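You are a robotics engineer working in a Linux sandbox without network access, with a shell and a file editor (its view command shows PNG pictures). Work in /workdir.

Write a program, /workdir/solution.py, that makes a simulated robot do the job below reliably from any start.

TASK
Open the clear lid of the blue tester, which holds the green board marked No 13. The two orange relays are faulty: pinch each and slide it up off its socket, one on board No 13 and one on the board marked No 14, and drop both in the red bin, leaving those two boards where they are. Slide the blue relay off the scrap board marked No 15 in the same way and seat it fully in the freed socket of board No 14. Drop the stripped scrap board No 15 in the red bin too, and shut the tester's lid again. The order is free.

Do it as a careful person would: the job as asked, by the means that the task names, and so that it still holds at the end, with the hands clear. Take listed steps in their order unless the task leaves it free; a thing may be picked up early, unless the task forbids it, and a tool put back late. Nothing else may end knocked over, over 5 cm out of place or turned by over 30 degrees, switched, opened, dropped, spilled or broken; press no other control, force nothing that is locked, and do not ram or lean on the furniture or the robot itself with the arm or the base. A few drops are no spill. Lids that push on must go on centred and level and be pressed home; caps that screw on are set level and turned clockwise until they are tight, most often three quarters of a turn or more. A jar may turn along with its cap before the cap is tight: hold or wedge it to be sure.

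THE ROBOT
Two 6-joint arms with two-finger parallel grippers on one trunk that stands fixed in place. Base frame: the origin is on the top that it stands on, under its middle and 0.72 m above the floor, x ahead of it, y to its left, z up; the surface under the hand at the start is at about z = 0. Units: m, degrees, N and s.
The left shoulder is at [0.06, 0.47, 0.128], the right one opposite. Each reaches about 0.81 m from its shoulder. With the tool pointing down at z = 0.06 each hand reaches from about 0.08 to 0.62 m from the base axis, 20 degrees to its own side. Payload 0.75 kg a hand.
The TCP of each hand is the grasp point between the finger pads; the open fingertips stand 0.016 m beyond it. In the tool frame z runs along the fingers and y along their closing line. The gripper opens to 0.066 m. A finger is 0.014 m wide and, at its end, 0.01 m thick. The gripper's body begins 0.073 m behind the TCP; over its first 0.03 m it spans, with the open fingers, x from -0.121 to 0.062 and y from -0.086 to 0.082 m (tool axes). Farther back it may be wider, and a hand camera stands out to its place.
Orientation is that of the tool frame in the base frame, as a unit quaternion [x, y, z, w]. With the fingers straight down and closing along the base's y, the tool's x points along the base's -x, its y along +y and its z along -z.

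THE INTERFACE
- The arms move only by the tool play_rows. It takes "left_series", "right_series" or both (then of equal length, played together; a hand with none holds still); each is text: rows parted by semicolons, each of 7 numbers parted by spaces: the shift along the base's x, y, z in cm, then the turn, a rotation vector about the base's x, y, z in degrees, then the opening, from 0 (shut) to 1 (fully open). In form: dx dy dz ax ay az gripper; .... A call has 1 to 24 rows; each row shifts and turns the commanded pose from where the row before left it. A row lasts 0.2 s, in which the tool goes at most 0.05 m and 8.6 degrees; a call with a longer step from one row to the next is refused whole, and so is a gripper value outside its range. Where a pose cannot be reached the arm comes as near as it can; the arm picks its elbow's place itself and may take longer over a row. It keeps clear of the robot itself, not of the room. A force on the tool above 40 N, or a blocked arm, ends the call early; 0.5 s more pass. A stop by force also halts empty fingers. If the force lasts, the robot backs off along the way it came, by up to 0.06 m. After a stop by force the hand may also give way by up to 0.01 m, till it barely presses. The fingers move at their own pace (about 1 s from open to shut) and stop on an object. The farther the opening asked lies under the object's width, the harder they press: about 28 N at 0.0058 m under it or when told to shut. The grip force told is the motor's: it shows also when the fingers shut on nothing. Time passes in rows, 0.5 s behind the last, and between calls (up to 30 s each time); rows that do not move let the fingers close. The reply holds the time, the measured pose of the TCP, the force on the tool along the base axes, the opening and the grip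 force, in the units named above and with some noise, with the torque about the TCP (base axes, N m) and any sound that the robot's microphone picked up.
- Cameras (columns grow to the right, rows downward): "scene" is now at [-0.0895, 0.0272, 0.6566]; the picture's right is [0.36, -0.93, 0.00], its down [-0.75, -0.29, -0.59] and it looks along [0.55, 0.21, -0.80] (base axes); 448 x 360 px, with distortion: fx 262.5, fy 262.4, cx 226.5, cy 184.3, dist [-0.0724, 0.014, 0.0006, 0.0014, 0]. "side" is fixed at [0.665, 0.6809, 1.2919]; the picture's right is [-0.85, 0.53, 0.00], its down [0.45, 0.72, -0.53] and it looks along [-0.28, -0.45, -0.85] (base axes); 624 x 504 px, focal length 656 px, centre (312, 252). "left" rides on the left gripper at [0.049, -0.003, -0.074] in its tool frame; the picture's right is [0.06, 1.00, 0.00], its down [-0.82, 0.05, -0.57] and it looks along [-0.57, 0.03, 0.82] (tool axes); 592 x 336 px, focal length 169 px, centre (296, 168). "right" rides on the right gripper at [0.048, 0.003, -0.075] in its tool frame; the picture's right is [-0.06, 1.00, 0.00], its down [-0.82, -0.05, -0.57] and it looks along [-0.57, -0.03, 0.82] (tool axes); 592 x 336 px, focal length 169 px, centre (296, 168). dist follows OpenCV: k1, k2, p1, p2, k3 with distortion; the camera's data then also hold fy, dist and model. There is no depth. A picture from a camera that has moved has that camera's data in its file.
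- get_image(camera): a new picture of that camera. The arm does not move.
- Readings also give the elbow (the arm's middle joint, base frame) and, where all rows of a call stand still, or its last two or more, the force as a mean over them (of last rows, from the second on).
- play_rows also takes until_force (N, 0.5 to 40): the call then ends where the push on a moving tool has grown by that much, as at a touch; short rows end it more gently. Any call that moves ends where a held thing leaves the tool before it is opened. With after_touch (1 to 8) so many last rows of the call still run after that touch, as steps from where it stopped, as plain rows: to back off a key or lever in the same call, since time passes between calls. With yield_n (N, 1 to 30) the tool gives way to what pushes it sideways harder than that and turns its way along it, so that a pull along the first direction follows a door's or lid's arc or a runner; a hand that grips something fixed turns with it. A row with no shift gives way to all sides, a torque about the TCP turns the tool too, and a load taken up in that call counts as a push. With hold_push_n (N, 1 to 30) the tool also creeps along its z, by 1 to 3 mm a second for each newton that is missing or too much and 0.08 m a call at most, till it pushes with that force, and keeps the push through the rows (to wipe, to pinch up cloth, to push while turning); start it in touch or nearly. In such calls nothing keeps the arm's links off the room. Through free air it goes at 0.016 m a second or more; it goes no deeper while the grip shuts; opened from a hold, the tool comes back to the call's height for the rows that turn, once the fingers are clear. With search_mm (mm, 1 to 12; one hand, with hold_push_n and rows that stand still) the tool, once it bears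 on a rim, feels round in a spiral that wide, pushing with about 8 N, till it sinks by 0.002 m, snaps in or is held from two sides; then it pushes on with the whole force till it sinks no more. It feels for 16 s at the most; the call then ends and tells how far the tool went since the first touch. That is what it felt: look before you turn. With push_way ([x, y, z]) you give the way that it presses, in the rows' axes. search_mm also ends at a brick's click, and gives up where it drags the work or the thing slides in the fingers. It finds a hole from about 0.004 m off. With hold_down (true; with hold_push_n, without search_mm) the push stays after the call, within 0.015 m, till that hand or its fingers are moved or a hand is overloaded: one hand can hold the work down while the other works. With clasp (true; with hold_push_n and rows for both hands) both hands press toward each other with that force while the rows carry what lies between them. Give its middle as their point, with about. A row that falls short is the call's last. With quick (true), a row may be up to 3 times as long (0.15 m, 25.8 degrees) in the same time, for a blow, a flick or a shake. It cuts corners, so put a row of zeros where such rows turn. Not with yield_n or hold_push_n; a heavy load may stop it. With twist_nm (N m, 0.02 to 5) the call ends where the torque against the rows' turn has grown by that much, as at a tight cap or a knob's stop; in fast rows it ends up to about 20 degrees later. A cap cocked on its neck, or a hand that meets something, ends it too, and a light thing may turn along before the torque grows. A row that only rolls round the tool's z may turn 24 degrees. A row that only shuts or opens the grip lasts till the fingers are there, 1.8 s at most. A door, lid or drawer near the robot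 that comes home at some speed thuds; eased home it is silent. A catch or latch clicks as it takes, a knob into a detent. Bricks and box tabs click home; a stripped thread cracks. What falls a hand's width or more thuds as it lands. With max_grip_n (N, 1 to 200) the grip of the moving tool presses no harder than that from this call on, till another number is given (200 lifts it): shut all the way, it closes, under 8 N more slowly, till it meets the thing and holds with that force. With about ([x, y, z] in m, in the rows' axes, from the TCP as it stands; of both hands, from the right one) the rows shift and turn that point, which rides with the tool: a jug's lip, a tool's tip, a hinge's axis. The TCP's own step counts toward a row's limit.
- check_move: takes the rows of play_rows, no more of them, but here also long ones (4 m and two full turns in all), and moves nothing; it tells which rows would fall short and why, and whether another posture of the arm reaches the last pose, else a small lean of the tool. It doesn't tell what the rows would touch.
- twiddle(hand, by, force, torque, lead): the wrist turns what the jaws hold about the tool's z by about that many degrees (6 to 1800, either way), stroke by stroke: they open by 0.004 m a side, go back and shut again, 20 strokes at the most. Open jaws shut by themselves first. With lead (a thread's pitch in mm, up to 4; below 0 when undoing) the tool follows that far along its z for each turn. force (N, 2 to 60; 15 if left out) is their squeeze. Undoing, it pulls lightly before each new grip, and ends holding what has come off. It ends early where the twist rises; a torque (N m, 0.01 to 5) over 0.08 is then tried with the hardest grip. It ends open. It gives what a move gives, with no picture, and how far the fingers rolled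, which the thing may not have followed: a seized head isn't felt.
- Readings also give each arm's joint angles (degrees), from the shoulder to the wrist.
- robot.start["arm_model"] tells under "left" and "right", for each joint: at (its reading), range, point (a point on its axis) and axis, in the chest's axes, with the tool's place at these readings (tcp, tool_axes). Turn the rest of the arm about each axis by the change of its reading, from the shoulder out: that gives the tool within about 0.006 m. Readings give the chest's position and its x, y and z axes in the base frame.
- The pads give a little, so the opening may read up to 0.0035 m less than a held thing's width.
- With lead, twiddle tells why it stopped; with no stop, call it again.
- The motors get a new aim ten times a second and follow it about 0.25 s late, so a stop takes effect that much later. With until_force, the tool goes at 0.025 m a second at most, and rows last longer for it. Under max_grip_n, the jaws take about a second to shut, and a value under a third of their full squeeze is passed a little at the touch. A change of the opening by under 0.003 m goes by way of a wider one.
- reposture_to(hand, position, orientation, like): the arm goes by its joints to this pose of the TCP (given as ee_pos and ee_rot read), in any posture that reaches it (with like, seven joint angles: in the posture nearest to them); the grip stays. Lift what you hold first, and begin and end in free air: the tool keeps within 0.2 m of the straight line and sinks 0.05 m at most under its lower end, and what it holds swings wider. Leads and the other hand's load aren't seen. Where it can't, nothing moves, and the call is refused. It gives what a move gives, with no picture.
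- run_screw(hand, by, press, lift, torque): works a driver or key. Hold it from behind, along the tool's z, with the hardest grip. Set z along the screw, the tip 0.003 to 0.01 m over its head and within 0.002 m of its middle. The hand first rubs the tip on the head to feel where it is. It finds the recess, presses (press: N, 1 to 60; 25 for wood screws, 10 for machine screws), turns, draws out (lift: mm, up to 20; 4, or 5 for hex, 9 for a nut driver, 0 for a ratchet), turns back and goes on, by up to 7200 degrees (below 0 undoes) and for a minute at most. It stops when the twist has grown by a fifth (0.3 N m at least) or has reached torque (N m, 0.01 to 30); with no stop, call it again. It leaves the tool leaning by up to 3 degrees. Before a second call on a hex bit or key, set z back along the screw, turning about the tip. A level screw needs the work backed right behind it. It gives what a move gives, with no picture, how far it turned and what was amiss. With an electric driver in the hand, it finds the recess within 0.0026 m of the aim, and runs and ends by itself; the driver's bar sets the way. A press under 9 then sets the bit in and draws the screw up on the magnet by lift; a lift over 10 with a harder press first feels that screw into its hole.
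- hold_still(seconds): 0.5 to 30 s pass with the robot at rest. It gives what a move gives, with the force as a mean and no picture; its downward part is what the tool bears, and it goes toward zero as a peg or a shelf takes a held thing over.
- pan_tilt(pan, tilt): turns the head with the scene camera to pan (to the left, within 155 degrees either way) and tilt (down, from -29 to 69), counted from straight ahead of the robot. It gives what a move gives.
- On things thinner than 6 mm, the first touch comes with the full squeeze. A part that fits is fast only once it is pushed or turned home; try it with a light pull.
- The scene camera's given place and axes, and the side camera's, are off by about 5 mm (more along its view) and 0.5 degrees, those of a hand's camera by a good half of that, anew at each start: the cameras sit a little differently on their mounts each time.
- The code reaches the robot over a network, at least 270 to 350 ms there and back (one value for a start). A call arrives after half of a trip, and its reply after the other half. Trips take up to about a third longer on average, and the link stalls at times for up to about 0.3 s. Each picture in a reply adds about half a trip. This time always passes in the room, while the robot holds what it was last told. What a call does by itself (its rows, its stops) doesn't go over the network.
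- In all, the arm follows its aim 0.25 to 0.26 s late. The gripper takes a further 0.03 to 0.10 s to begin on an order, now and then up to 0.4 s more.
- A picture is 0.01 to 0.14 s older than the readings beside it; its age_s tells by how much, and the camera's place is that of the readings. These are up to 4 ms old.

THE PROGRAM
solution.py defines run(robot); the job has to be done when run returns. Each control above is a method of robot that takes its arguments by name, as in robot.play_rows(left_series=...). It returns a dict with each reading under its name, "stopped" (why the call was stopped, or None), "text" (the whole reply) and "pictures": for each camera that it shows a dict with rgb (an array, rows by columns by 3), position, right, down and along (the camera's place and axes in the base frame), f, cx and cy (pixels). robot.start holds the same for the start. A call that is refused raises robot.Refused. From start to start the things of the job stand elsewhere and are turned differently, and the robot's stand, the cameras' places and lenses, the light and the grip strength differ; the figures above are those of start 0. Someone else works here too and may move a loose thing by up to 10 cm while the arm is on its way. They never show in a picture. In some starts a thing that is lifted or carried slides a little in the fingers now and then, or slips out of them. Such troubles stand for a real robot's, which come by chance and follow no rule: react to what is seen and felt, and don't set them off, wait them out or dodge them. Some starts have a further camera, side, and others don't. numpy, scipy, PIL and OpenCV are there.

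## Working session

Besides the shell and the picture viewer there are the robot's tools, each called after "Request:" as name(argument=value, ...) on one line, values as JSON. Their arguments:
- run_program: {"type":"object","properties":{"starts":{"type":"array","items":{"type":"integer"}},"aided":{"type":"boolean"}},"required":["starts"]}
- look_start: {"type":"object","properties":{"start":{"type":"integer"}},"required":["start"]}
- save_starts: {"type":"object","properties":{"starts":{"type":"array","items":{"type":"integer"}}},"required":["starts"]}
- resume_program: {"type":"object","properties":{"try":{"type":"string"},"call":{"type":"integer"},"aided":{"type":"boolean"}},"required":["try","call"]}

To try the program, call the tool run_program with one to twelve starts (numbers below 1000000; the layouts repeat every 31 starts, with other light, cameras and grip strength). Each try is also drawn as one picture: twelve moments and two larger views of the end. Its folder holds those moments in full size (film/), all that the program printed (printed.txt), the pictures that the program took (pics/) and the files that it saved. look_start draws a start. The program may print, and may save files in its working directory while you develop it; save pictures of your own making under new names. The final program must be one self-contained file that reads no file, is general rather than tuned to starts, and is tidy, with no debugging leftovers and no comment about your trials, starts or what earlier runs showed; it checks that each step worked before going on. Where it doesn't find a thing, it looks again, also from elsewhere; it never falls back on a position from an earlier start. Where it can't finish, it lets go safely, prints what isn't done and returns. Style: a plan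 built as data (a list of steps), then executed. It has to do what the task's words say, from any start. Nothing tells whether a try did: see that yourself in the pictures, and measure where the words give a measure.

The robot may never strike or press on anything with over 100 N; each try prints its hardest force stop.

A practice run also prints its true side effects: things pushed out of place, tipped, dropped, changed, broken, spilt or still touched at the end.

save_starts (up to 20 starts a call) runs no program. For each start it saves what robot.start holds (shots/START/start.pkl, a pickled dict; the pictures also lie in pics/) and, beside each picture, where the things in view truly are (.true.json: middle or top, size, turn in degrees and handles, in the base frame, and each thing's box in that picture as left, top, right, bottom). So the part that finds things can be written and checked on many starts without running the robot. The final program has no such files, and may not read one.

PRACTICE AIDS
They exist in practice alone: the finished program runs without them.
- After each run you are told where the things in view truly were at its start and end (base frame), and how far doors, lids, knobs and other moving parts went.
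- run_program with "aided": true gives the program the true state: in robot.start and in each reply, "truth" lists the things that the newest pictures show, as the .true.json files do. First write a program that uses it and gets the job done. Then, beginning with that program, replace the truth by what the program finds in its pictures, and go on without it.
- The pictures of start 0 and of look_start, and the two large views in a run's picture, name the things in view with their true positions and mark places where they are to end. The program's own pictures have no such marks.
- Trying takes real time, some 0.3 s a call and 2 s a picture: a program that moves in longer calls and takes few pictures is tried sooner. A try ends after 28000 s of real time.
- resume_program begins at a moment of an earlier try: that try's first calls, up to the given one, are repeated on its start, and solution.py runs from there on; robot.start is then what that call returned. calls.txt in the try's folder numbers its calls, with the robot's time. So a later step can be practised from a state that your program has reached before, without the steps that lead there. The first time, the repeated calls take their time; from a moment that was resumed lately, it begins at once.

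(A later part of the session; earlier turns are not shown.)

```bash
cd /workdir; cat explib2.py; echo ------; cat solution.py | tail -80; cat tools/m.py; cat tools/t4.py
```

```text
import cv2
import numpy as np, cv2, pickle
from scipy.spatial.transform import Rotation as Rot
from scipy.ndimage import map_coordinates
from scipy.optimize import least_squares
np.set_printoptions(precision=4, suppress=True, linewidth=200)
def T(p=(0,0,0),R=None):
    M=np.eye(4); M[:3,3]=p
    if R is not None: M[:3,:3]=R.as_matrix() if hasattr(R,'as_matrix') else R
    return M
inv=np.linalg.inv
def ap(M,P): return np.asarray(P)@M[:3,:3].T+M[:3,3]
class Kin:
    def __init__(s,m,chest=(0,0,0.128)):
        k=[i for i,a in enumerate(m['axis']) if np.linalg.norm(a)>.5]; s.k=k
        s.ax=np.array(m['axis'])[k]; s.ax/=np.linalg.norm(s.ax,axis=1)[:,None]
        s.pt=np.array(m['point'])[k]+chest; s.q0=np.radians(m['at'])[k]
        s.T0=T(np.array(m['tcp'])+chest,Rot.from_matrix(np.array(m['tool_axes']).T))
    def fk(s,q,jac=False):
        M=np.eye(4); A=[];P=[]
        for a,p,d in zip(s.ax,s.pt,q-s.q0):
            A.append(M[:3,:3]@a); P.append(ap(M,p))
            R=cv2.Rodrigues(a*d)[0]; M=M@T(p-R@p,R)
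        M=M@s.T0
        if jac:
            A=np.array(A); return M,np.vstack([np.cross(A,M[:3,3]-np.array(P)).T,A.T])
        return M
    def ik(s,G,q):
        q=q.copy()
        for _ in range(50):
            M,J=s.fk(q,True); e=np.r_[G[:3,3]-M[:3,3],Rot.from_matrix(G[:3,:3]@M[:3,:3].T).as_rotvec()]
            if np.abs(e).max()<1e-6: break
            d=np.linalg.solve(J.T@J+1e-5*np.eye(6),J.T@e); q+=d*min(1,.3/np.abs(d).max())
        return q
import numpy as np, pickle
from scipy.spatial.transform import Rotation as Rot
np.set_printoptions(precision=4, suppress=True, linewidth=200)
DOWN = Rot.from_quat([0,1,0,0])
def ori(lean=0, yaw=0, spin=0):
    return Rot.from_euler('z', yaw, degrees=True)*Rot.from_euler('y', lean, degrees=True)*Rot.from_euler('z', spin, degrees=True)*DOWN
class Arm:
    def __init__(s, robot):
        s.robot=robot; r=robot.start; s.r=r
        s.p=np.array(r['left_ee_pos']); s.R=Rot.from_quat(r['left_ee_rot']); s.g=1.0; s.log=[]; s.moves=[]
    def path(s, poses, g=None, still=0, step=0.03, quiet=False, **kw):
        if g is not None: s.g=g
        rows=[]
        for p,R in poses:
            d=np.array(p)-s.p; w=(R*s.R.inv()).as_rotvec(degrees=True)
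            n=int(max(1,np.ceil(np.linalg.norm(d)/step),np.ceil(np.linalg.norm(w)/7)))
            rows+=[' '.join(f'{v:.4f}' for v in [*(d/n*100),*(w/n),s.g])]*n
            s.p=np.array(p,float); s.R=R
        rows+=[f'0 0 0 0 0 0 {s.g}']*still
        for k in range(0,len(rows),24):
            r=s.r=s.robot.play_rows(left_series='; '.join(rows[k:k+24]), **kw)
        s.moves.append((s.p.copy(),s.R.as_quat(),{k:v for k,v in r.items() if k not in('pictures','truth','text')}))
        if not quiet:
            extra=[l for l in r['text'].split('\n') if not l.startswith(('left_','right_','chest','head','time','left joints'))]
            print(r['time'],'cmd',s.p,'err',(np.array(r['left_ee_pos'])-s.p)*1000,(Rot.from_quat(r['left_ee_rot'])*s.R.inv()).as_rotvec(degrees=True).round(1),'F',r['left_ft_force'],'op',r['left_opening'],r['left_grasp_force'],r['stopped'],extra)
        return r
    def go(s,p,R=None,**kw): return s.path([(p,s.R if R is None else R)],**kw)
    def grip(s,g,**kw): s.g=g; return s.path([],still=2,**kw)
    def pic(s,*cams,tag=''):
        for c in cams:
            r=s.robot.get_image(camera=c); r['read']={k:v for k,v in s.r.items() if k!='pictures'}; r['tag']=tag; s.log.append(r)
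        return r
    def truth(s,*names):
        for t in s.log[-1]['truth']:
            if t['name'] in names: print('     ',t['name'],t.get('centre'),t.get('yaw'),t.get('tilt'),t.get('now',''))
    def save(s): pickle.dump(s.log,open('log.pkl','wb')); pickle.dump((s.robot.start.get('arm_model'),s.moves),open('moves.pkl','wb'))
------
def ap(M,P): return np.asarray(P)@M[:3,:3].T+M[:3,3]
class Kin:
    def __init__(s,m,chest=(0,0,0.128)):
        k=[i for i,a in enumerate(m['axis']) if np.linalg.norm(a)>.5]; s.k=k
        s.ax=np.array(m['axis'])[k]; s.ax/=np.linalg.norm(s.ax,axis=1)[:,None]
        s.pt=np.array(m['point'])[k]+chest; s.q0=np.radians(m['at'])[k]
        s.T0=T(np.array(m['tcp'])+chest,Rot.from_matrix(np.array(m['tool_axes']).T))
    def fk(s,q,jac=False):
        M=np.eye(4); A=[];P=[]
        for a,p,d in zip(s.ax,s.pt,q-s.q0):
            A.append(M[:3,:3]@a); P.append(ap(M,p))
            R=cv2.Rodrigues(a*d)[0]; M=M@T(p-R@p,R)
        M=M@s.T0
        if jac:
            A=np.array(A); return M,np.vstack([np.cross(A,M[:3,3]-np.array(P)).T,A.T])
        return M
    def ik(s,G,q):
        q=q.copy()
        for _ in range(50):
            M,J=s.fk(q,True); e=np.r_[G[:3,3]-M[:3,3],Rot.from_matrix(G[:3,:3]@M[:3,:3].T).as_rotvec()]
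            if np.abs(e).max()<1e-6: break
            d=np.linalg.solve(J.T@J+1e-5*np.eye(6),J.T@e); q+=d*min(1,.3/np.abs(d).max())
        return q
import numpy as np, pickle
from scipy.spatial.transform import Rotation as Rot
np.set_printoptions(precision=4, suppress=True, linewidth=200)
DOWN = Rot.from_quat([0,1,0,0])
def ori(lean=0, yaw=0, spin=0):
    return Rot.from_euler('z', yaw, degrees=True)*Rot.from_euler('y', lean, degrees=True)*Rot.from_euler('z', spin, degrees=True)*DOWN
class Arm:
    def __init__(s, robot):
        s.robot=robot; r=robot.start; s.r=r
        s.p=np.array(r['left_ee_pos']); s.R=Rot.from_quat(r['left_ee_rot']); s.g=1.0; s.log=[]; s.moves=[]
    def path(s, poses, g=None, still=0, step=0.03, quiet=False, **kw):
        if g is not None: s.g=g
        rows=[]
        for p,R in poses:
            d=np.array(p)-s.p; w=(R*s.R.inv()).as_rotvec(degrees=True)
            n=int(max(1,np.ceil(np.linalg.norm(d)/step),np.ceil(np.linalg.norm(w)/7)))
            rows+=[' '.join(f'{v:.4f}' for v in [*(d/n*100),*(w/n),s.g])]*n
            s.p=np.array(p,float); s.R=R
        rows+=[f'0 0 0 0 0 0 {s.g}']*still
        for k in range(0,len(rows),24):
            r=s.r=s.robot.play_rows(left_series='; '.join(rows[k:k+24]), **kw)
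        s.moves.append((s.p.copy(),s.R.as_quat(),{k:v for k,v in r.items() if k not in('pictures','truth','text')}))
        if not quiet:
            extra=[l for l in r['text'].split('\n') if not l.startswith(('left_','right_','chest','head','time','left joints'))]
            print(r['time'],'cmd',s.p,'err',(np.array(r['left_ee_pos'])-s.p)*1000,(Rot.from_quat(r['left_ee_rot'])*s.R.inv()).as_rotvec(degrees=True).round(1),'F',r['left_ft_force'],'op',r['left_opening'],r['left_grasp_force'],r['stopped'],extra)
        return r
    def go(s,p,R=None,**kw): return s.path([(p,s.R if R is None else R)],**kw)
    def grip(s,g,**kw): s.g=g; return s.path([],still=2,**kw)
    def pic(s,*cams,tag=''):
        for c in cams:
            r=s.robot.get_image(camera=c); r['read']={k:v for k,v in s.r.items() if k!='pictures'}; r['tag']=tag; s.log.append(r)
        return r
    def truth(s,*names):
        for t in s.log[-1]['truth']:
            if t['name'] in names: print('     ',t['name'],t.get('centre'),t.get('yaw'),t.get('tilt'),t.get('now',''))
    def save(s): pickle.dump(s.log,open('log.pkl','wb')); pickle.dump((s.robot.start.get('arm_model'),s.moves),open('moves.pkl','wb'))
def run(robot):
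    a=Arm(robot); K=Kin(robot.start['arm_model']['left'])
    Y=[t for t in robot.start['truth'] if t['name']=='tester lid'][0]['centre'][1]-0.27
    p=np.array([0.22,Y+.05,0.10]); R=ori()
    a.go([0.22,Y+.05,0.25],R)
    r=robot.reposture_to(hand='left',position=p.tolist(),orientation=R.as_quat().tolist()); print(r['text'])
    a.p=p; a.R=R; a.path([],still=2)
    q0=K.ik(T(p,R),np.radians(a.r['left_joint angles'])[K.k])
    def goq(d,still=0):
        M=K.fk(q0+np.radians(d)); a.go(M[:3,3],Rot.from_matrix(M[:3,:3]),still=still,quiet=True)
    sg=np.array([1,1,-1,1,1,-1])
    for d in list(np.arange(1,11)*.2)+list(np.arange(9,-11,-1)*.2)+list(np.arange(-9,11)*.2): goq(d*sg)
    for _ in range(8): goq(2*sg,still=4)
    for d in list(np.arange(19,-1,-1)*.1): goq(d*sg,still=2)
    for _ in range(5): goq(0*sg,still=4)
    for d in (5,-5,0,1,2,0,-1,-2,2,0): goq(d*sg); goq(d*sg); goq(d*sg)
    for p,l,s in (([0.22,Y+.05,0.10],0,0),([0.24,Y,0.06],25,0),([0.28,Y,0.05],30,0),([0.25,Y+.06,0.06],20,0),([0.27,Y-.02,0.065],20,0),([0.22,Y+.05,0.055],0,0),([0.22,Y+.03,0.08],0,90),([0.24,Y+.05,0.06],10,45),([0.38,Y+.05,0.08],0,0),([0.40,Y,0.07],10,0),([0.36,Y+.03,0.08],0,90)):
        a.go(p,ori(l,s),still=3,quiet=True); a.pic('left')
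    for g in (1,.75,.5,.25,0):
        a.go([0.12,Y+.1,0.06] if g<1 else [0.15,Y+.1,.15],ori(20,0),still=3,g=g,quiet=True); a.path([],still=3,quiet=True); a.pic('left')
    a.save()
import sys, cv2, numpy as np, os
# m.py out cols scale files...
out=sys.argv[1]; n=int(sys.argv[2]); sc=float(sys.argv[3]); ims=[]
for f in sys.argv[4:]:
    crop=None
    if '@' in f: f,c=f.split('@'); crop=[int(a) for a in c.split(',')]
    im=cv2.imread(f)
    if crop: im=im[crop[1]:crop[3],crop[0]:crop[2]]
    im=cv2.resize(im,None,fx=sc,fy=sc,interpolation=cv2.INTER_CUBIC)
    cv2.putText(im,os.path.basename(f)[:-4],(5,15),0,0.5,(0,255,255),1); ims.append(im)
H=max(i.shape[0] for i in ims); W=max(i.shape[1] for i in ims)
ims=[cv2.copyMakeBorder(i,0,H-i.shape[0],0,W-i.shape[1],0) for i in ims]
while len(ims)%n: ims.append(ims[0]*0)
cv2.imwrite(out,np.vstack([np.hstack(ims[k:k+n]) for k in range(0,len(ims),n)]))
from geo import *
import warnings; warnings.simplefilter('ignore')
V=[]
for run in ('004_start0','006_start0','006_start1','006_start3'):
  L=pickle.load(open(f'runs/{run}/log.pkl','rb'))
  for i,r in enumerate(L):
    if 'left' not in r['pictures']: continue
    p=r['pictures']['left']; C=camT(p)
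    bs=[t for t in r['truth'] if t['name']=='circuit board' and t['centre'][2]<.02]
    if not bs: continue
    b=min(bs,key=lambda t:np.linalg.norm(np.array(t['centre'])-r['read']['left_ee_pos']))
    B=T([*b['centre'][:2],0],Rot.from_euler('z',b['yaw']+90,degrees=True))
    try: M,e,n=edgefit(p,inv(C)@B)
    except Exception as ex: continue
    Ct=B@inv(M); E=T(r['read']['left_ee_pos'],Rot.from_quat(r['read']['left_ee_rot'])); Et=Ct@inv(C)@E
    print(run,i,r['read']['left_ee_pos'],((Et[:3,3]-E[:3,3])*1000).round(1),vec(Et@inv(E))[3:].round(1),round(e,2),n)
    V.append(dict(run=run,i=i,p=p,M=M,n=n,e=e,B=B,E=E,C=C,err=np.linalg.norm(vec(Et@inv(E))[3:])))
pickle.dump(V,open('view/V.pkl','wb'))
good=[v for v in V if v['n']>=100 and v['e']<.12 and v['err']<7]
print(len(good))
S=[]
for v in good:
    im=rectify(v['p'],v['M'],(-.062,.062),(-.082,.082),.0016,.000125).astype(float); im[cv2.dilate((im.max(2)<70).astype(np.uint8),np.ones((9,9)))>0]=np.nan; S.append(im)
cv2.imwrite('view/a.png',np.nan_to_num(np.nanmedian(S,0))[...,::-1].astype(np.uint8))
```

View /workdir/start0/pics/000_scene.png

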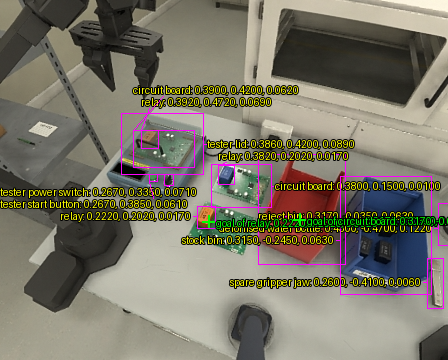

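View /workdir/start0/pics/000_left.png

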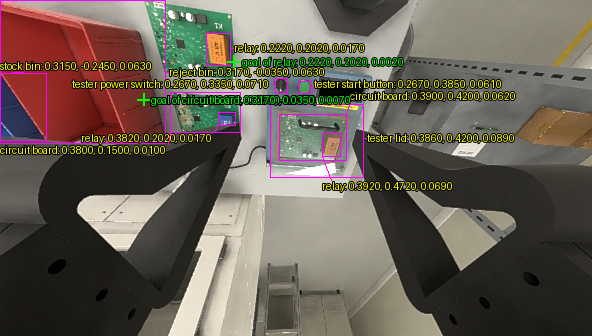

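View /workdir/start0/pics/000_side.png

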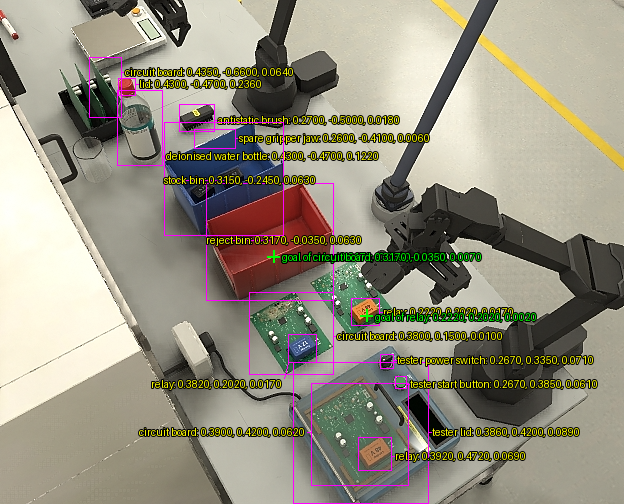

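```bash
cd /workdir; python3 tools/t4.py; cat shots/0/pics/*left*.true.json | head -150
```

```text
004_start0 0 [0.2202, 0.2038, 0.0644] [10.   1.   2.5] [ 2.1 -1.4  0. ] 0.07 98
004_start0 1 [0.2224, 0.2013, 0.0287] [ 3.4 -1.6  6.5] [ 4.2 -2.4  1.2] 0.15 68
004_start0 2 [0.2222, 0.2018, 0.0278] [ -9.9 -24.3  20.9] [18.3 -1.9  0.3] 0.1 44
004_start0 3 [0.2201, 0.2055, 0.0291] [-10.2 -28.1  21.2] [20.3 -2.7  0.9] 0.13 41
004_start0 4 [0.2192, 0.2066, 0.0354] [ 29.8 -29.1 -92.4] [-37.9 -15.8  38.1] 0.0 3
004_start0 5 [0.2192, 0.2061, 0.0504] [-20.  -73.1  -1.7] [ 48.2 -15.6   4.9] 0.28 43
004_start0 6 [0.2204, 0.204, 0.089] [  3.8 -37.2  20.9] [19.9 -7.8  3.2] 0.39 102
004_start0 7 [0.2213, 0.2018, 0.1888] [11.7  2.5  4.2] [ 2.7 -1.9  1.2] 0.08 146
004_start0 8 [0.3137, -0.0298, 0.1835] [  52.2  227.3 -203.4] [  8.9 -31.6  97. ] 0.12 4
004_start0 10 [0.3138, -0.0317, 0.1836] [  39.6  426.8 -110.1] [   2.4    9.  -136.3] nan 0
004_start0 12 [0.2205, 0.2039, 0.1047] [11.1  1.6  2.8] [ 2.3 -1.6  0.2] 0.07 145
004_start0 13 [0.2201, 0.2043, 0.0453] [ 5.2 -8.6 10.2] [ 7.9 -1.3 -0.4] 0.08 82
004_start0 14 [0.2181, 0.2056, 0.0408] [ 8.7  2.3 -0. ] [ 3.  -1.  -0.7] 0.08 105
004_start0 15 [0.1873, 0.2042, 0.0468] [-15.8 -32.   -3.8] [  4.6 -15.   14.2] 0.21 78
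004_start0 16 [0.2174, 0.1547, 0.0696] [9.2 2.5 0.3] [ 2.9 -1.3 -0.3] 0.08 115
004_start0 17 [0.2363, 0.1541, 0.0599] [ 7.3  3.3 -1. ] [ 3.5 -1.3 -0.7] 0.06 119
004_start0 18 [0.2468, 0.123, 0.0586] [14.9 -8.5 -5.8] [ 7.9 -1.6 -0. ] 0.09 94
004_start0 19 [0.3761, 0.2045, 0.078] [8.  0.5 2. ] [ 3.1 -0.7  0.5] 0.07 114
004_start0 20 [0.3815, 0.2012, 0.027] [ 1.7 -1.3  5.3] [ 4.7 -1.7  1.8] 0.11 57
004_start0 21 [0.3814, 0.2017, 0.0249] [ 1.9 -5.1  7.2] [ 6.7 -0.5  0.1] 0.08 47
004_start0 22 [0.3769, 0.2049, 0.0428] [ -3.   11.3 -60.7] [-24.3  -1.1   1. ] 0.09 51
004_start0 23 [0.2227, 0.2048, 0.0549] [-11.3  14.8 -64.8] [-26.5  -1.7   0.6] 0.11 71
004_start0 24 [0.2214, 0.2024, 0.038] [-24.8 -45.9 -57.6] [ 11.5  99.7 136.5] 0.03 12
004_start0 25 [0.2218, 0.2014, 0.0302] [ 4.5 -8.5 10. ] [ 8.2 -1.1 -0.5] 0.04 59
004_start0 26 [0.2206, 0.2032, 0.0302] [ 4.7 -9.  10.7] [ 8.6 -1.2 -0.5] 0.05 66
004_start0 27 [0.2199, 0.2034, 0.1042] [11.4  2.1  2.7] [ 2.3 -1.7  0.2] 0.09 146
006_start0 0 [0.2184, 0.2029, 0.0929] [10.9  1.6  2.7] [ 2.3 -1.7  0.3] 0.07 152
006_start0 1 [0.2383, 0.1538, 0.0568] [ 5.8  3.4 -0.4] [ 3.5 -2.4 -0.5] 0.06 101
006_start0 2 [0.2782, 0.153, 0.0461] [  8.2 -29.6 -34. ] [33.1  3.6 -2.1] 0.07 53
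006_start0 3 [0.2483, 0.2128, 0.0505] [ 8.3  3.5 -0.5] [ 3.6 -0.8 -0.6] 0.1 87
006_start0 4 [0.2688, 0.1325, 0.0607] [8.3 4.1 0.2] [ 2.6 -1.2 -0.4] 0.06 89
006_start0 5 [0.2193, 0.2006, 0.0469] [10.7  1.   2.3] [ 2.3 -1.4 -0.3] 0.08 85
006_start0 6 [0.218, 0.1851, 0.0682] [6.5 6.7 2.9] [ 2.1 -1.8 -0.1] 0.06 74
006_start0 7 [0.241, 0.2018, 0.0575] [-2.7  3.9  2.5] [ 2.6 -7.5 -0.3] 0.04 70
006_start0 8 [0.3796, 0.2024, 0.0761] [8.1 0.4 2.1] [ 3.2 -0.7  0.5] 0.08 107
006_start0 9 [0.4004, 0.1544, 0.0646] [6.8 0.8 0.3] [ 3.6 -1.   0.7] 0.08 55
006_start0 10 [0.359, 0.1834, 0.066] [4.7 5.2 2.7] [ 3.3 -0.7  0.7] 0.06 34
006_start0 11 [0.1524, 0.2498, 0.1444] [10.5  5.1  1.1] [ 3.9 -1.5  0.2] 0.07 111
006_start0 12 [0.1215, 0.2521, 0.0603] [  96.2 -133.1 -124.2] [-76.    3.   77.4] 0.13 8
006_start0 13 [0.1206, 0.2522, 0.0594] [  26.6 -219.1   76. ] [69.3 27.6 11.2] 0.18 39
006_start0 14 [0.1199, 0.2523, 0.059] [ 163.9  -63.5 -124.8] [-35.6  -0.1   0.5] nan 0
006_start0 15 [0.1198, 0.2524, 0.0588] [  65.  -121.6 -113.6] [37.2 -8.8  5.7] nan 0
006_start1 0 [0.2188, 0.1517, 0.0873] [-8.4 -3.   4. ] [-1.1  0.8  1.6] 0.08 134
006_start1 1 [0.2379, 0.1038, 0.0542] [-6.6 -3.8  6.8] [-1.1 -0.2  1.6] 0.09 91
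006_start1 2 [0.278, 0.1037, 0.0439] [-4.1 -4.1  6.7] [-0.8  0.7  1.6] 0.08 86
006_start1 3 [0.2491, 0.1636, 0.0456] [-4.6 -4.4  5.8] [-0.9  0.4  1.2] 0.08 97
006_start1 4 [0.2702, 0.0837, 0.0578] [-5.5 -4.2  6.2] [-1.2  0.7  1.1] 0.14 121
006_start1 5 [0.2206, 0.151, 0.0466] [-10.   -4.6   4.7] [ 0.3 -0.7  3. ] 0.14 64
006_start1 6 [0.2195, 0.1355, 0.0711] [-3.  -8.2  4.2] [-1.3  0.6  1.8] 0.08 129
006_start1 7 [0.2393, 0.1516, 0.0516] [-4.4 -6.8  5. ] [-1.   0.8  2. ] 0.08 117
006_start1 8 [0.3769, 0.152, 0.0738] [-7.1 -3.2  3.7] [-1.1  0.5  1.5] 0.08 102
006_start1 9 [0.3971, 0.1035, 0.0621] [-6.5 -2.8  4.6] [-1.4  0.4  1.4] 0.11 82
006_start1 10 [0.3592, 0.1337, 0.0611] [ 0.8 -9.3  4.4] [-1.2  2.3  1.7] 0.08 54
006_start1 11 [0.1524, 0.2003, 0.1408] [-8.2 -4.7  7.8] [-0.6  0.6  1.7] 0.11 129
006_start1 12 [0.1216, 0.2018, 0.0593] [-8.4 -4.1  4.7] [-1.1  0.2  2.1] 0.07 62
006_start1 13 [0.1206, 0.2017, 0.0581] [-8.3 -5.1  6.4] [-0.5  0.7  2.3] 0.07 52
006_start1 14 [0.1203, 0.202, 0.0577] [  0.3  16.5 -51.5] [-21.6 -15.1  -5.5] 0.12 41
006_start1 15 [0.1203, 0.2022, 0.0573] [-36.6 -26.7  57.2] [17.9 -7.3  7.5] 0.07 97
006_start3 0 [0.2171, 0.2492, 0.0952] [-3.  -4.   3.7] [ 0.2 -0.6 -2.3] 0.12 135
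006_start3 1 [0.2366, 0.2026, 0.0572] [-3.7 -3.2  3.5] [-0.2 -1.6 -2.4] 0.09 81
006_start3 2 [0.2759, 0.2026, 0.0459] [-1.3 -3.3  2.7] [-0.3 -0.1 -2.2] 0.11 78
006_start3 3 [0.2466, 0.2614, 0.0532] [-1.9 -2.9  3.2] [ 0.1 -0.6 -2.5] 0.09 104
006_start3 4 [0.2683, 0.1841, 0.0617] [-2.1 -4.3  2.9] [ 0.2 -0.5 -2.3] 0.12 96
006_start3 5 [0.2207, 0.251, 0.049] [-2.7 -4.9  3.2] [ 0.4 -0.5 -2.5] 0.13 117
006_start3 6 [0.2177, 0.2349, 0.0708] [ 2.7 -5.6  3.1] [-0.2 -0.8 -2.5] 0.08 70
006_start3 7 [0.2396, 0.25, 0.0587] [-0.5 -5.6  3.2] [ 0.2 -0.7 -2.4] 0.06 76
006_start3 8 [0.3758, 0.2519, 0.0751] [-3.  -5.2  4. ] [ 1.3 -0.2 -2.3] 0.1 85
006_start3 9 [0.3969, 0.2048, 0.0639] [ 5.9 -6.4  2.3] [ 0.1  5.3 -2.2] 0.13 48
006_start3 10 [0.3586, 0.2335, 0.0665] [ 4.6 -7.7  4. ] [ 0.7  0.9 -2.4] 0.07 45
006_start3 11 [0.15, 0.2997, 0.1461] [-4.1 -2.9  6.2] [ 0.4 -0.8 -1.8] 0.11 71
006_start3 12 [0.1202, 0.3014, 0.058] [ 43.2 -36.2 -71.5] [ -98.    -5.9 -140. ] nan 0
006_start3 13 [0.1195, 0.3013, 0.0575] [ -32.7 -169.   -37.4] [ -34.7  108.1 -101. ] 0.18 12
006_start3 14 [0.1194, 0.3015, 0.0571] [-4.2 -3.6  3.5] [ 0.  -0.7 -2.1] 0.13 47
006_start3 15 [0.1192, 0.302, 0.0569] [ 157.9 -115.4  -85.5] [ 37.7 -71.4  77.7] nan 0
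17
{"time_s": 0.0, "things": [{"name": "tester lid", "centre": [0.386, 0.42, 0.089], "handles": [[0.327, 0.42, 0.132]], "moves": "turns", "axis": [0.0, 1.0, 0.0], "pivot": [0.471, 0.42, 0.064], "now": -0.0, "shut_open": [0.0, 85.0], "box": [270, 104, 363, 177]}, {"name": "relay", "centre": [0.392, 0.472, 0.069], "size": [0.032, 0.05, 0.03], "yaw": -90.0, "tilt": 0, "foot_top_z": [0.054, 0.084], "box": [322, 133, 340, 156]}, {"name": "reject bin", "centre": [0.317, -0.035, 0.063], "size": [0.15, 0.235, 0.125], "yaw": 85.0, "tilt": 0, "foot_top_z": [0.0, 0.125], "handles": [[0.431, -0.045, 0.065]], "box": [0, 0, 165, 143]}, {"name": "relay", "centre": [0.222, 0.202, 0.017], "size": [0.032, 0.05, 0.03], "yaw": -90.0, "tilt": 0, "foot_top_z": [0.002, 0.032], "box": [206, 33, 230, 65]}, {"name": "relay", "centre": [0.382, 0.202, 0.017], "size": [0.032, 0.05, 0.03], "yaw": -90.0, "tilt": 0, "foot_top_z": [0.002, 0.032], "box": [218, 112, 235, 125]}, {"name": "relay socket of board No 14", "top": [0.222, 0.202, 0.002], "size": [0.034, 0.052], "yaw": -90.0}, {"name": "circuit board", "centre": [0.38, 0.15, 0.01], "size": [0.158, 0.118, 0.02], "yaw": -90.0, "tilt": 0, "foot_top_z": [0.0, 0.02], "box": [170, 92, 240, 132]}, {"name": "lid", "centre": [0.43, -0.47, 0.236], "size": [0.035, 0.035, 0.022], "yaw": -90.0, "tilt": 0, "foot_top_z": [0.225, 0.247]}, {"name": "deionised water bottle", "centre": [0.43, -0.47, 0.122], "size": [0.076, 0.076, 0.243], "yaw": -90.0, "tilt": 0, "foot_top_z": [0.0, 0.243]}, {"name": "antistatic brush", "centre": [0.27, -0.5, 0.018], "size": [0.032, 0.09, 0.036], "yaw": -90.0, "tilt": 0, "foot_top_z": [0.0, 0.036]}, {"name": "tester power switch", "centre": [0.267, 0.335, 0.071], "handles": [[0.267, 0.335, 0.078]], "moves": "turns", "axis": [0.0, 0.0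, -1.0], "pivot": [0.267, 0.335, 0.052], "now": 0.0, "shut_open": [0.0, 90.0], "box": [275, 78, 287, 93]}, {"name": "tester start button", "centre": [0.267, 0.385, 0.061], "handles": [[0.267, 0.385, 0.065]], "moves": "slides", "axis": [0.0, 0.0, -1.0], "now": -0.0, "shut_open": [0.0, 0.004], "box": [299, 81, 310, 93]}, {"name": "spare gripper jaw", "centre": [0.26, -0.41, 0.006], "size": [0.024, 0.12, 0.012], "yaw": -90.0, "tilt": 0, "foot_top_z": [0.0, 0.012]}, {"name": "circuit board", "centre": [0.435, -0.66, 0.064], "size": [0.158, 0.118, 0.02], "yaw": -90.0, "tilt": 91, "foot_top_z": [0.005, 0.123]}, {"name": "circuit board", "centre": [0.39, 0.42, 0.062], "size": [0.158, 0.118, 0.02], "yaw": -90.0, "tilt": 0, "foot_top_z": [0.052, 0.072], "box": [279, 114, 346, 160]}, {"name": "stock bin", "centre": [0.315, -0.245, 0.063], "size": [0.15, 0.235, 0.125], "yaw": -90.0, "tilt": 0, "foot_top_z": [0.0, 0.125], "handles": [[0.201, -0.245, 0.065]], "box": [0, 73, 46, 140]}]}
```

View /workdir/view/a.png

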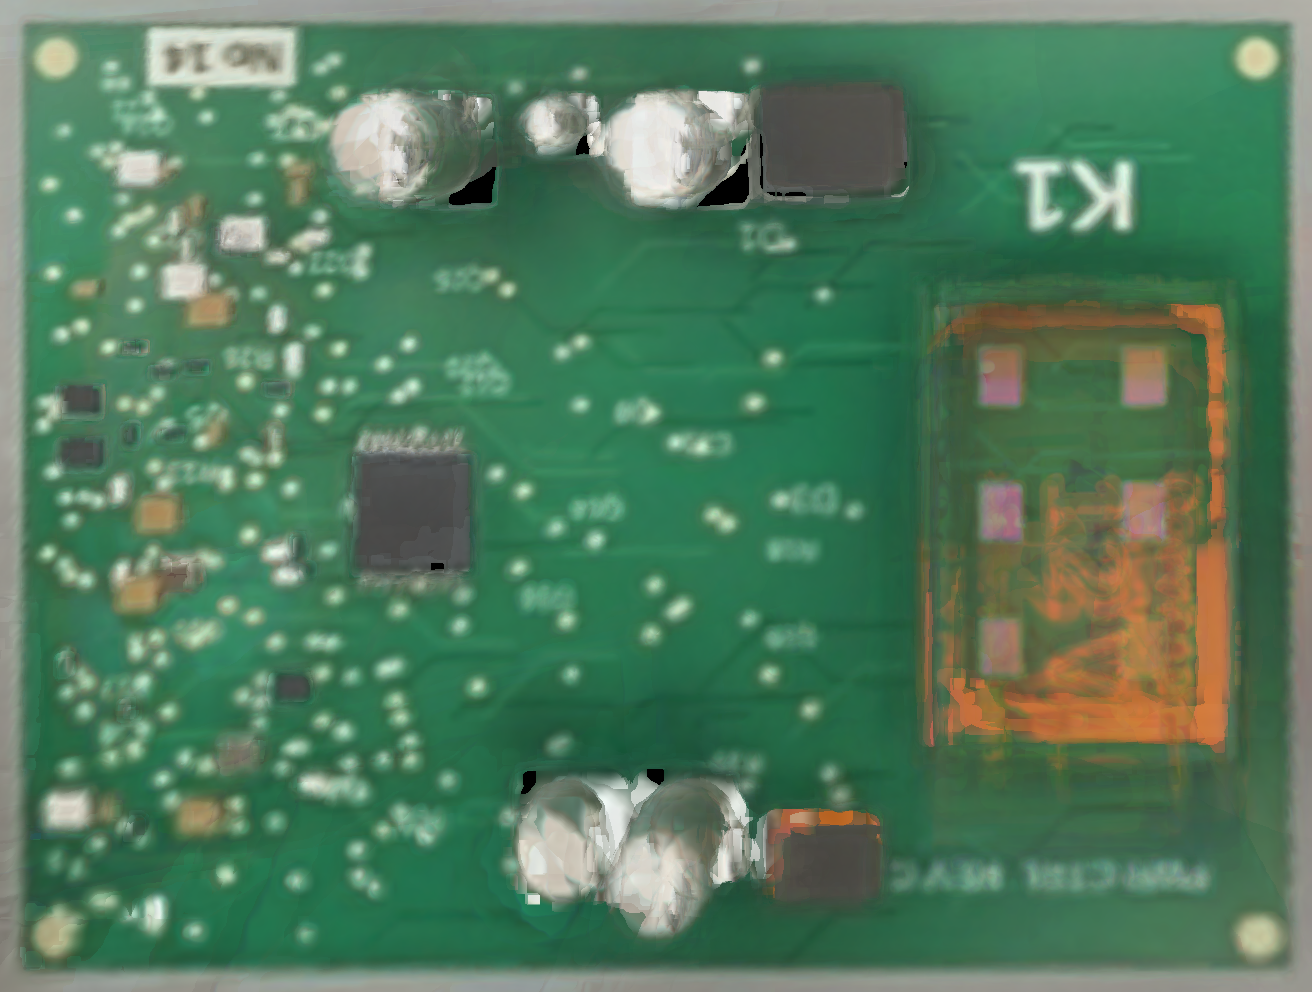

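```bash
cd /workdir; ls runs/006_start0/pics runs/004_start0/pics; python3 tools/m.py view/b.png 2 1.5 $(ls runs/006_start0/pics/*left.png | sed -n '1p;6p;9p;12p;13p;16p')
```

```text
runs/004_start0/pics:
000_left.json
000_left.png
000_right.json
000_right.png
000_scene.json
000_scene.png
000_side.json
000_side.png
003_left.json
003_left.png
006_left.json
006_left.png
008_left.json
008_left.png
010_left.json
010_left.png
013_left.json
013_left.png
015_left.json
015_left.png
018_left.json
018_left.png
020_left.json
020_left.png
023_left.json
023_left.png
024_scene.json
024_scene.png
026_left.json
026_left.png
027_scene.json
027_scene.png
030_left.json
030_left.png
033_left.json
033_left.png
035_left.json
035_left.png
037_left.json
037_left.png
040_left.json
040_left.png
042_left.json
042_left.png
044_left.json
044_left.png
047_left.json
047_left.png
049_left.json
049_left.png
051_left.json
051_left.png
054_left.json
054_left.png
057_left.json
057_left.png
059_left.json
059_left.png
062_left.json
062_left.png
064_left.json
064_left.png
066_left.json
066_left.png
067_side.json
067_side.png

runs/006_start0/pics:
000_left.json
000_left.png
000_right.json
000_right.png
000_scene.json
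000_scene.png
000_side.json
000_side.png
141_left.json
141_left.png
143_left.json
143_left.png
146_left.json
146_left.png
148_left.json
148_left.png
150_left.json
150_left.png
152_left.json
152_left.png
155_left.json
155_left.png
157_left.json
157_left.png
160_left.json
160_left.png
162_left.json
162_left.png
164_left.json
164_left.png
168_left.json
168_left.png
171_left.json
171_left.png
174_left.json
174_left.png
178_left.json
178_left.png
181_left.json
181_left.png
```

View /workdir/view/b.png

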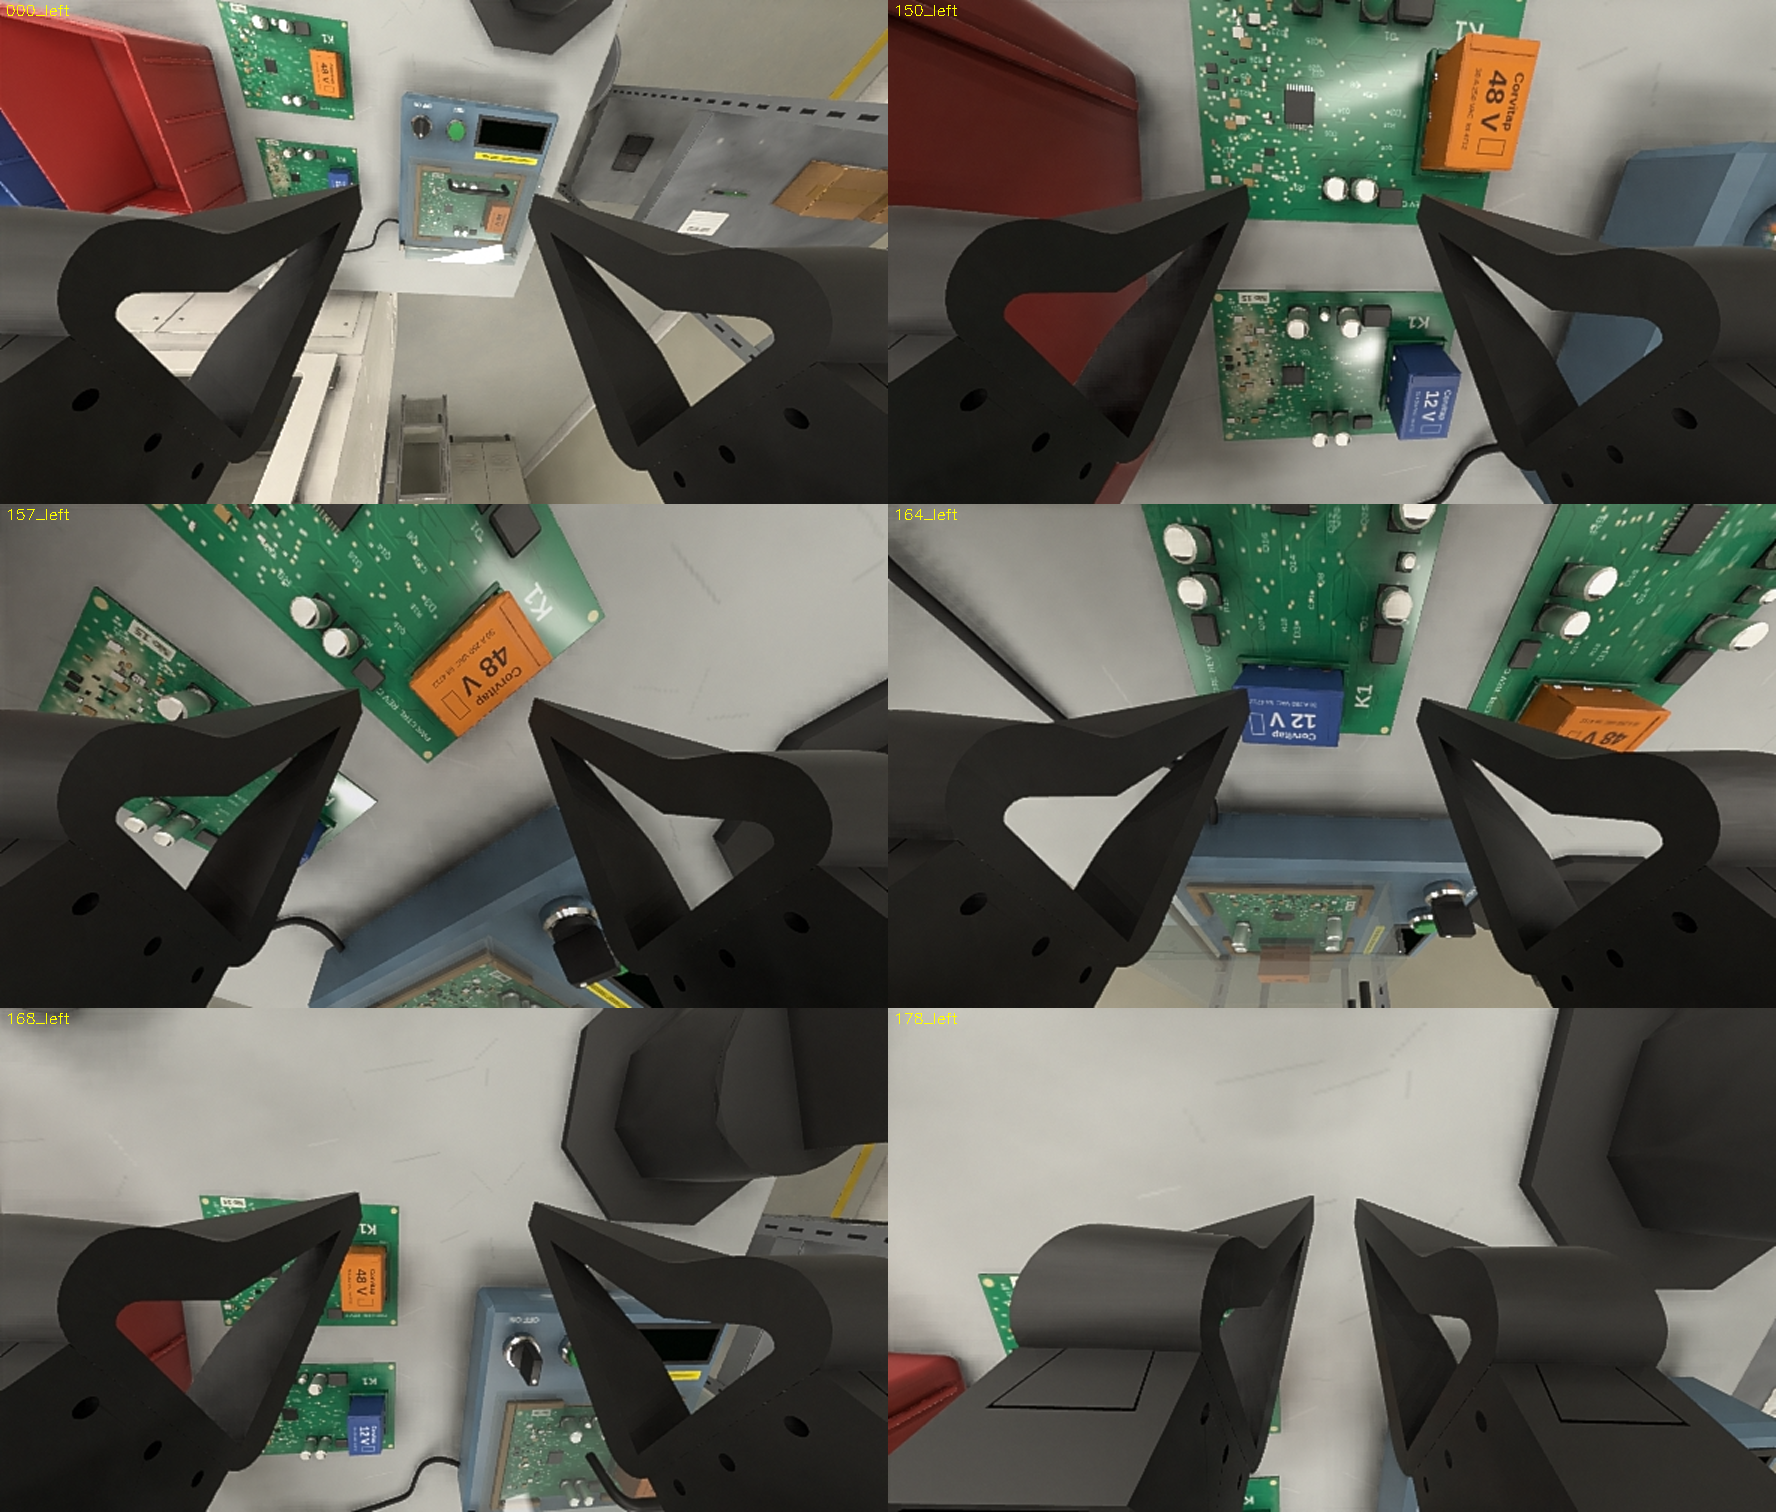

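```bash
cd /workdir; P=runs/004_start0/pics; python3 tools/m.py view/b.png 3 2.5 $P/047_left.png@170,0,430,220 $P/049_left.png@170,0,430,220 $P/051_left.png@170,0,430,220 $P/054_left.png@170,0,430,220 $P/057_left.png@170,0,430,220 $P/059_left.png@170,0,430,220; python3 tools/m.py view/c.png 2 4 $P/000_side.png@340,160,540,340 $P/000_scene.png@40,0,220,160;  python3 -c "
import pickle
s=pickle.load(open('shots/0/start.pkl','rb')); print(s['arm_model']['left'])"
```

```text
{'at': [35.19, -18.15, 0.0, 78.46, -0.06, 120.08, 35.07], 'range': [[-175.0, 175.0], [-104.0, 70.0], [0.0, 0.0], [2.0, 178.0], [-175.0, 175.0], [-105.0, 126.0], [-175.0, 175.0]], 'point': [[0.06, 0.47, -0.048], [0.06, 0.47, 0.0], [0.06, 0.47, 0.0], [0.0299, 0.4912, 0.3037], [0.1719, 0.3911, 0.4027], [0.2429, 0.341, 0.4522], [0.2423, 0.3415, 0.3475]], 'axis': [[0.0, 0.0, -1.0], [0.5763, 0.8172, 0.0], [0.0, 0.0, 0.0], [0.5763, 0.8172, 0.0], [-0.71, 0.5007, -0.4952], [0.5759, 0.8175, 0.0008], [0.0051, -0.0046, 1.0]], 'slides': [False, False, False, False, False, False, False], 'tcp': [0.2419, 0.342, 0.2525], 'tool_axes': [[-1.0, 0.0008, 0.0043], [0.0008, 1.0, 0.0046], [-0.0043, 0.0046, -1.0]]}
```

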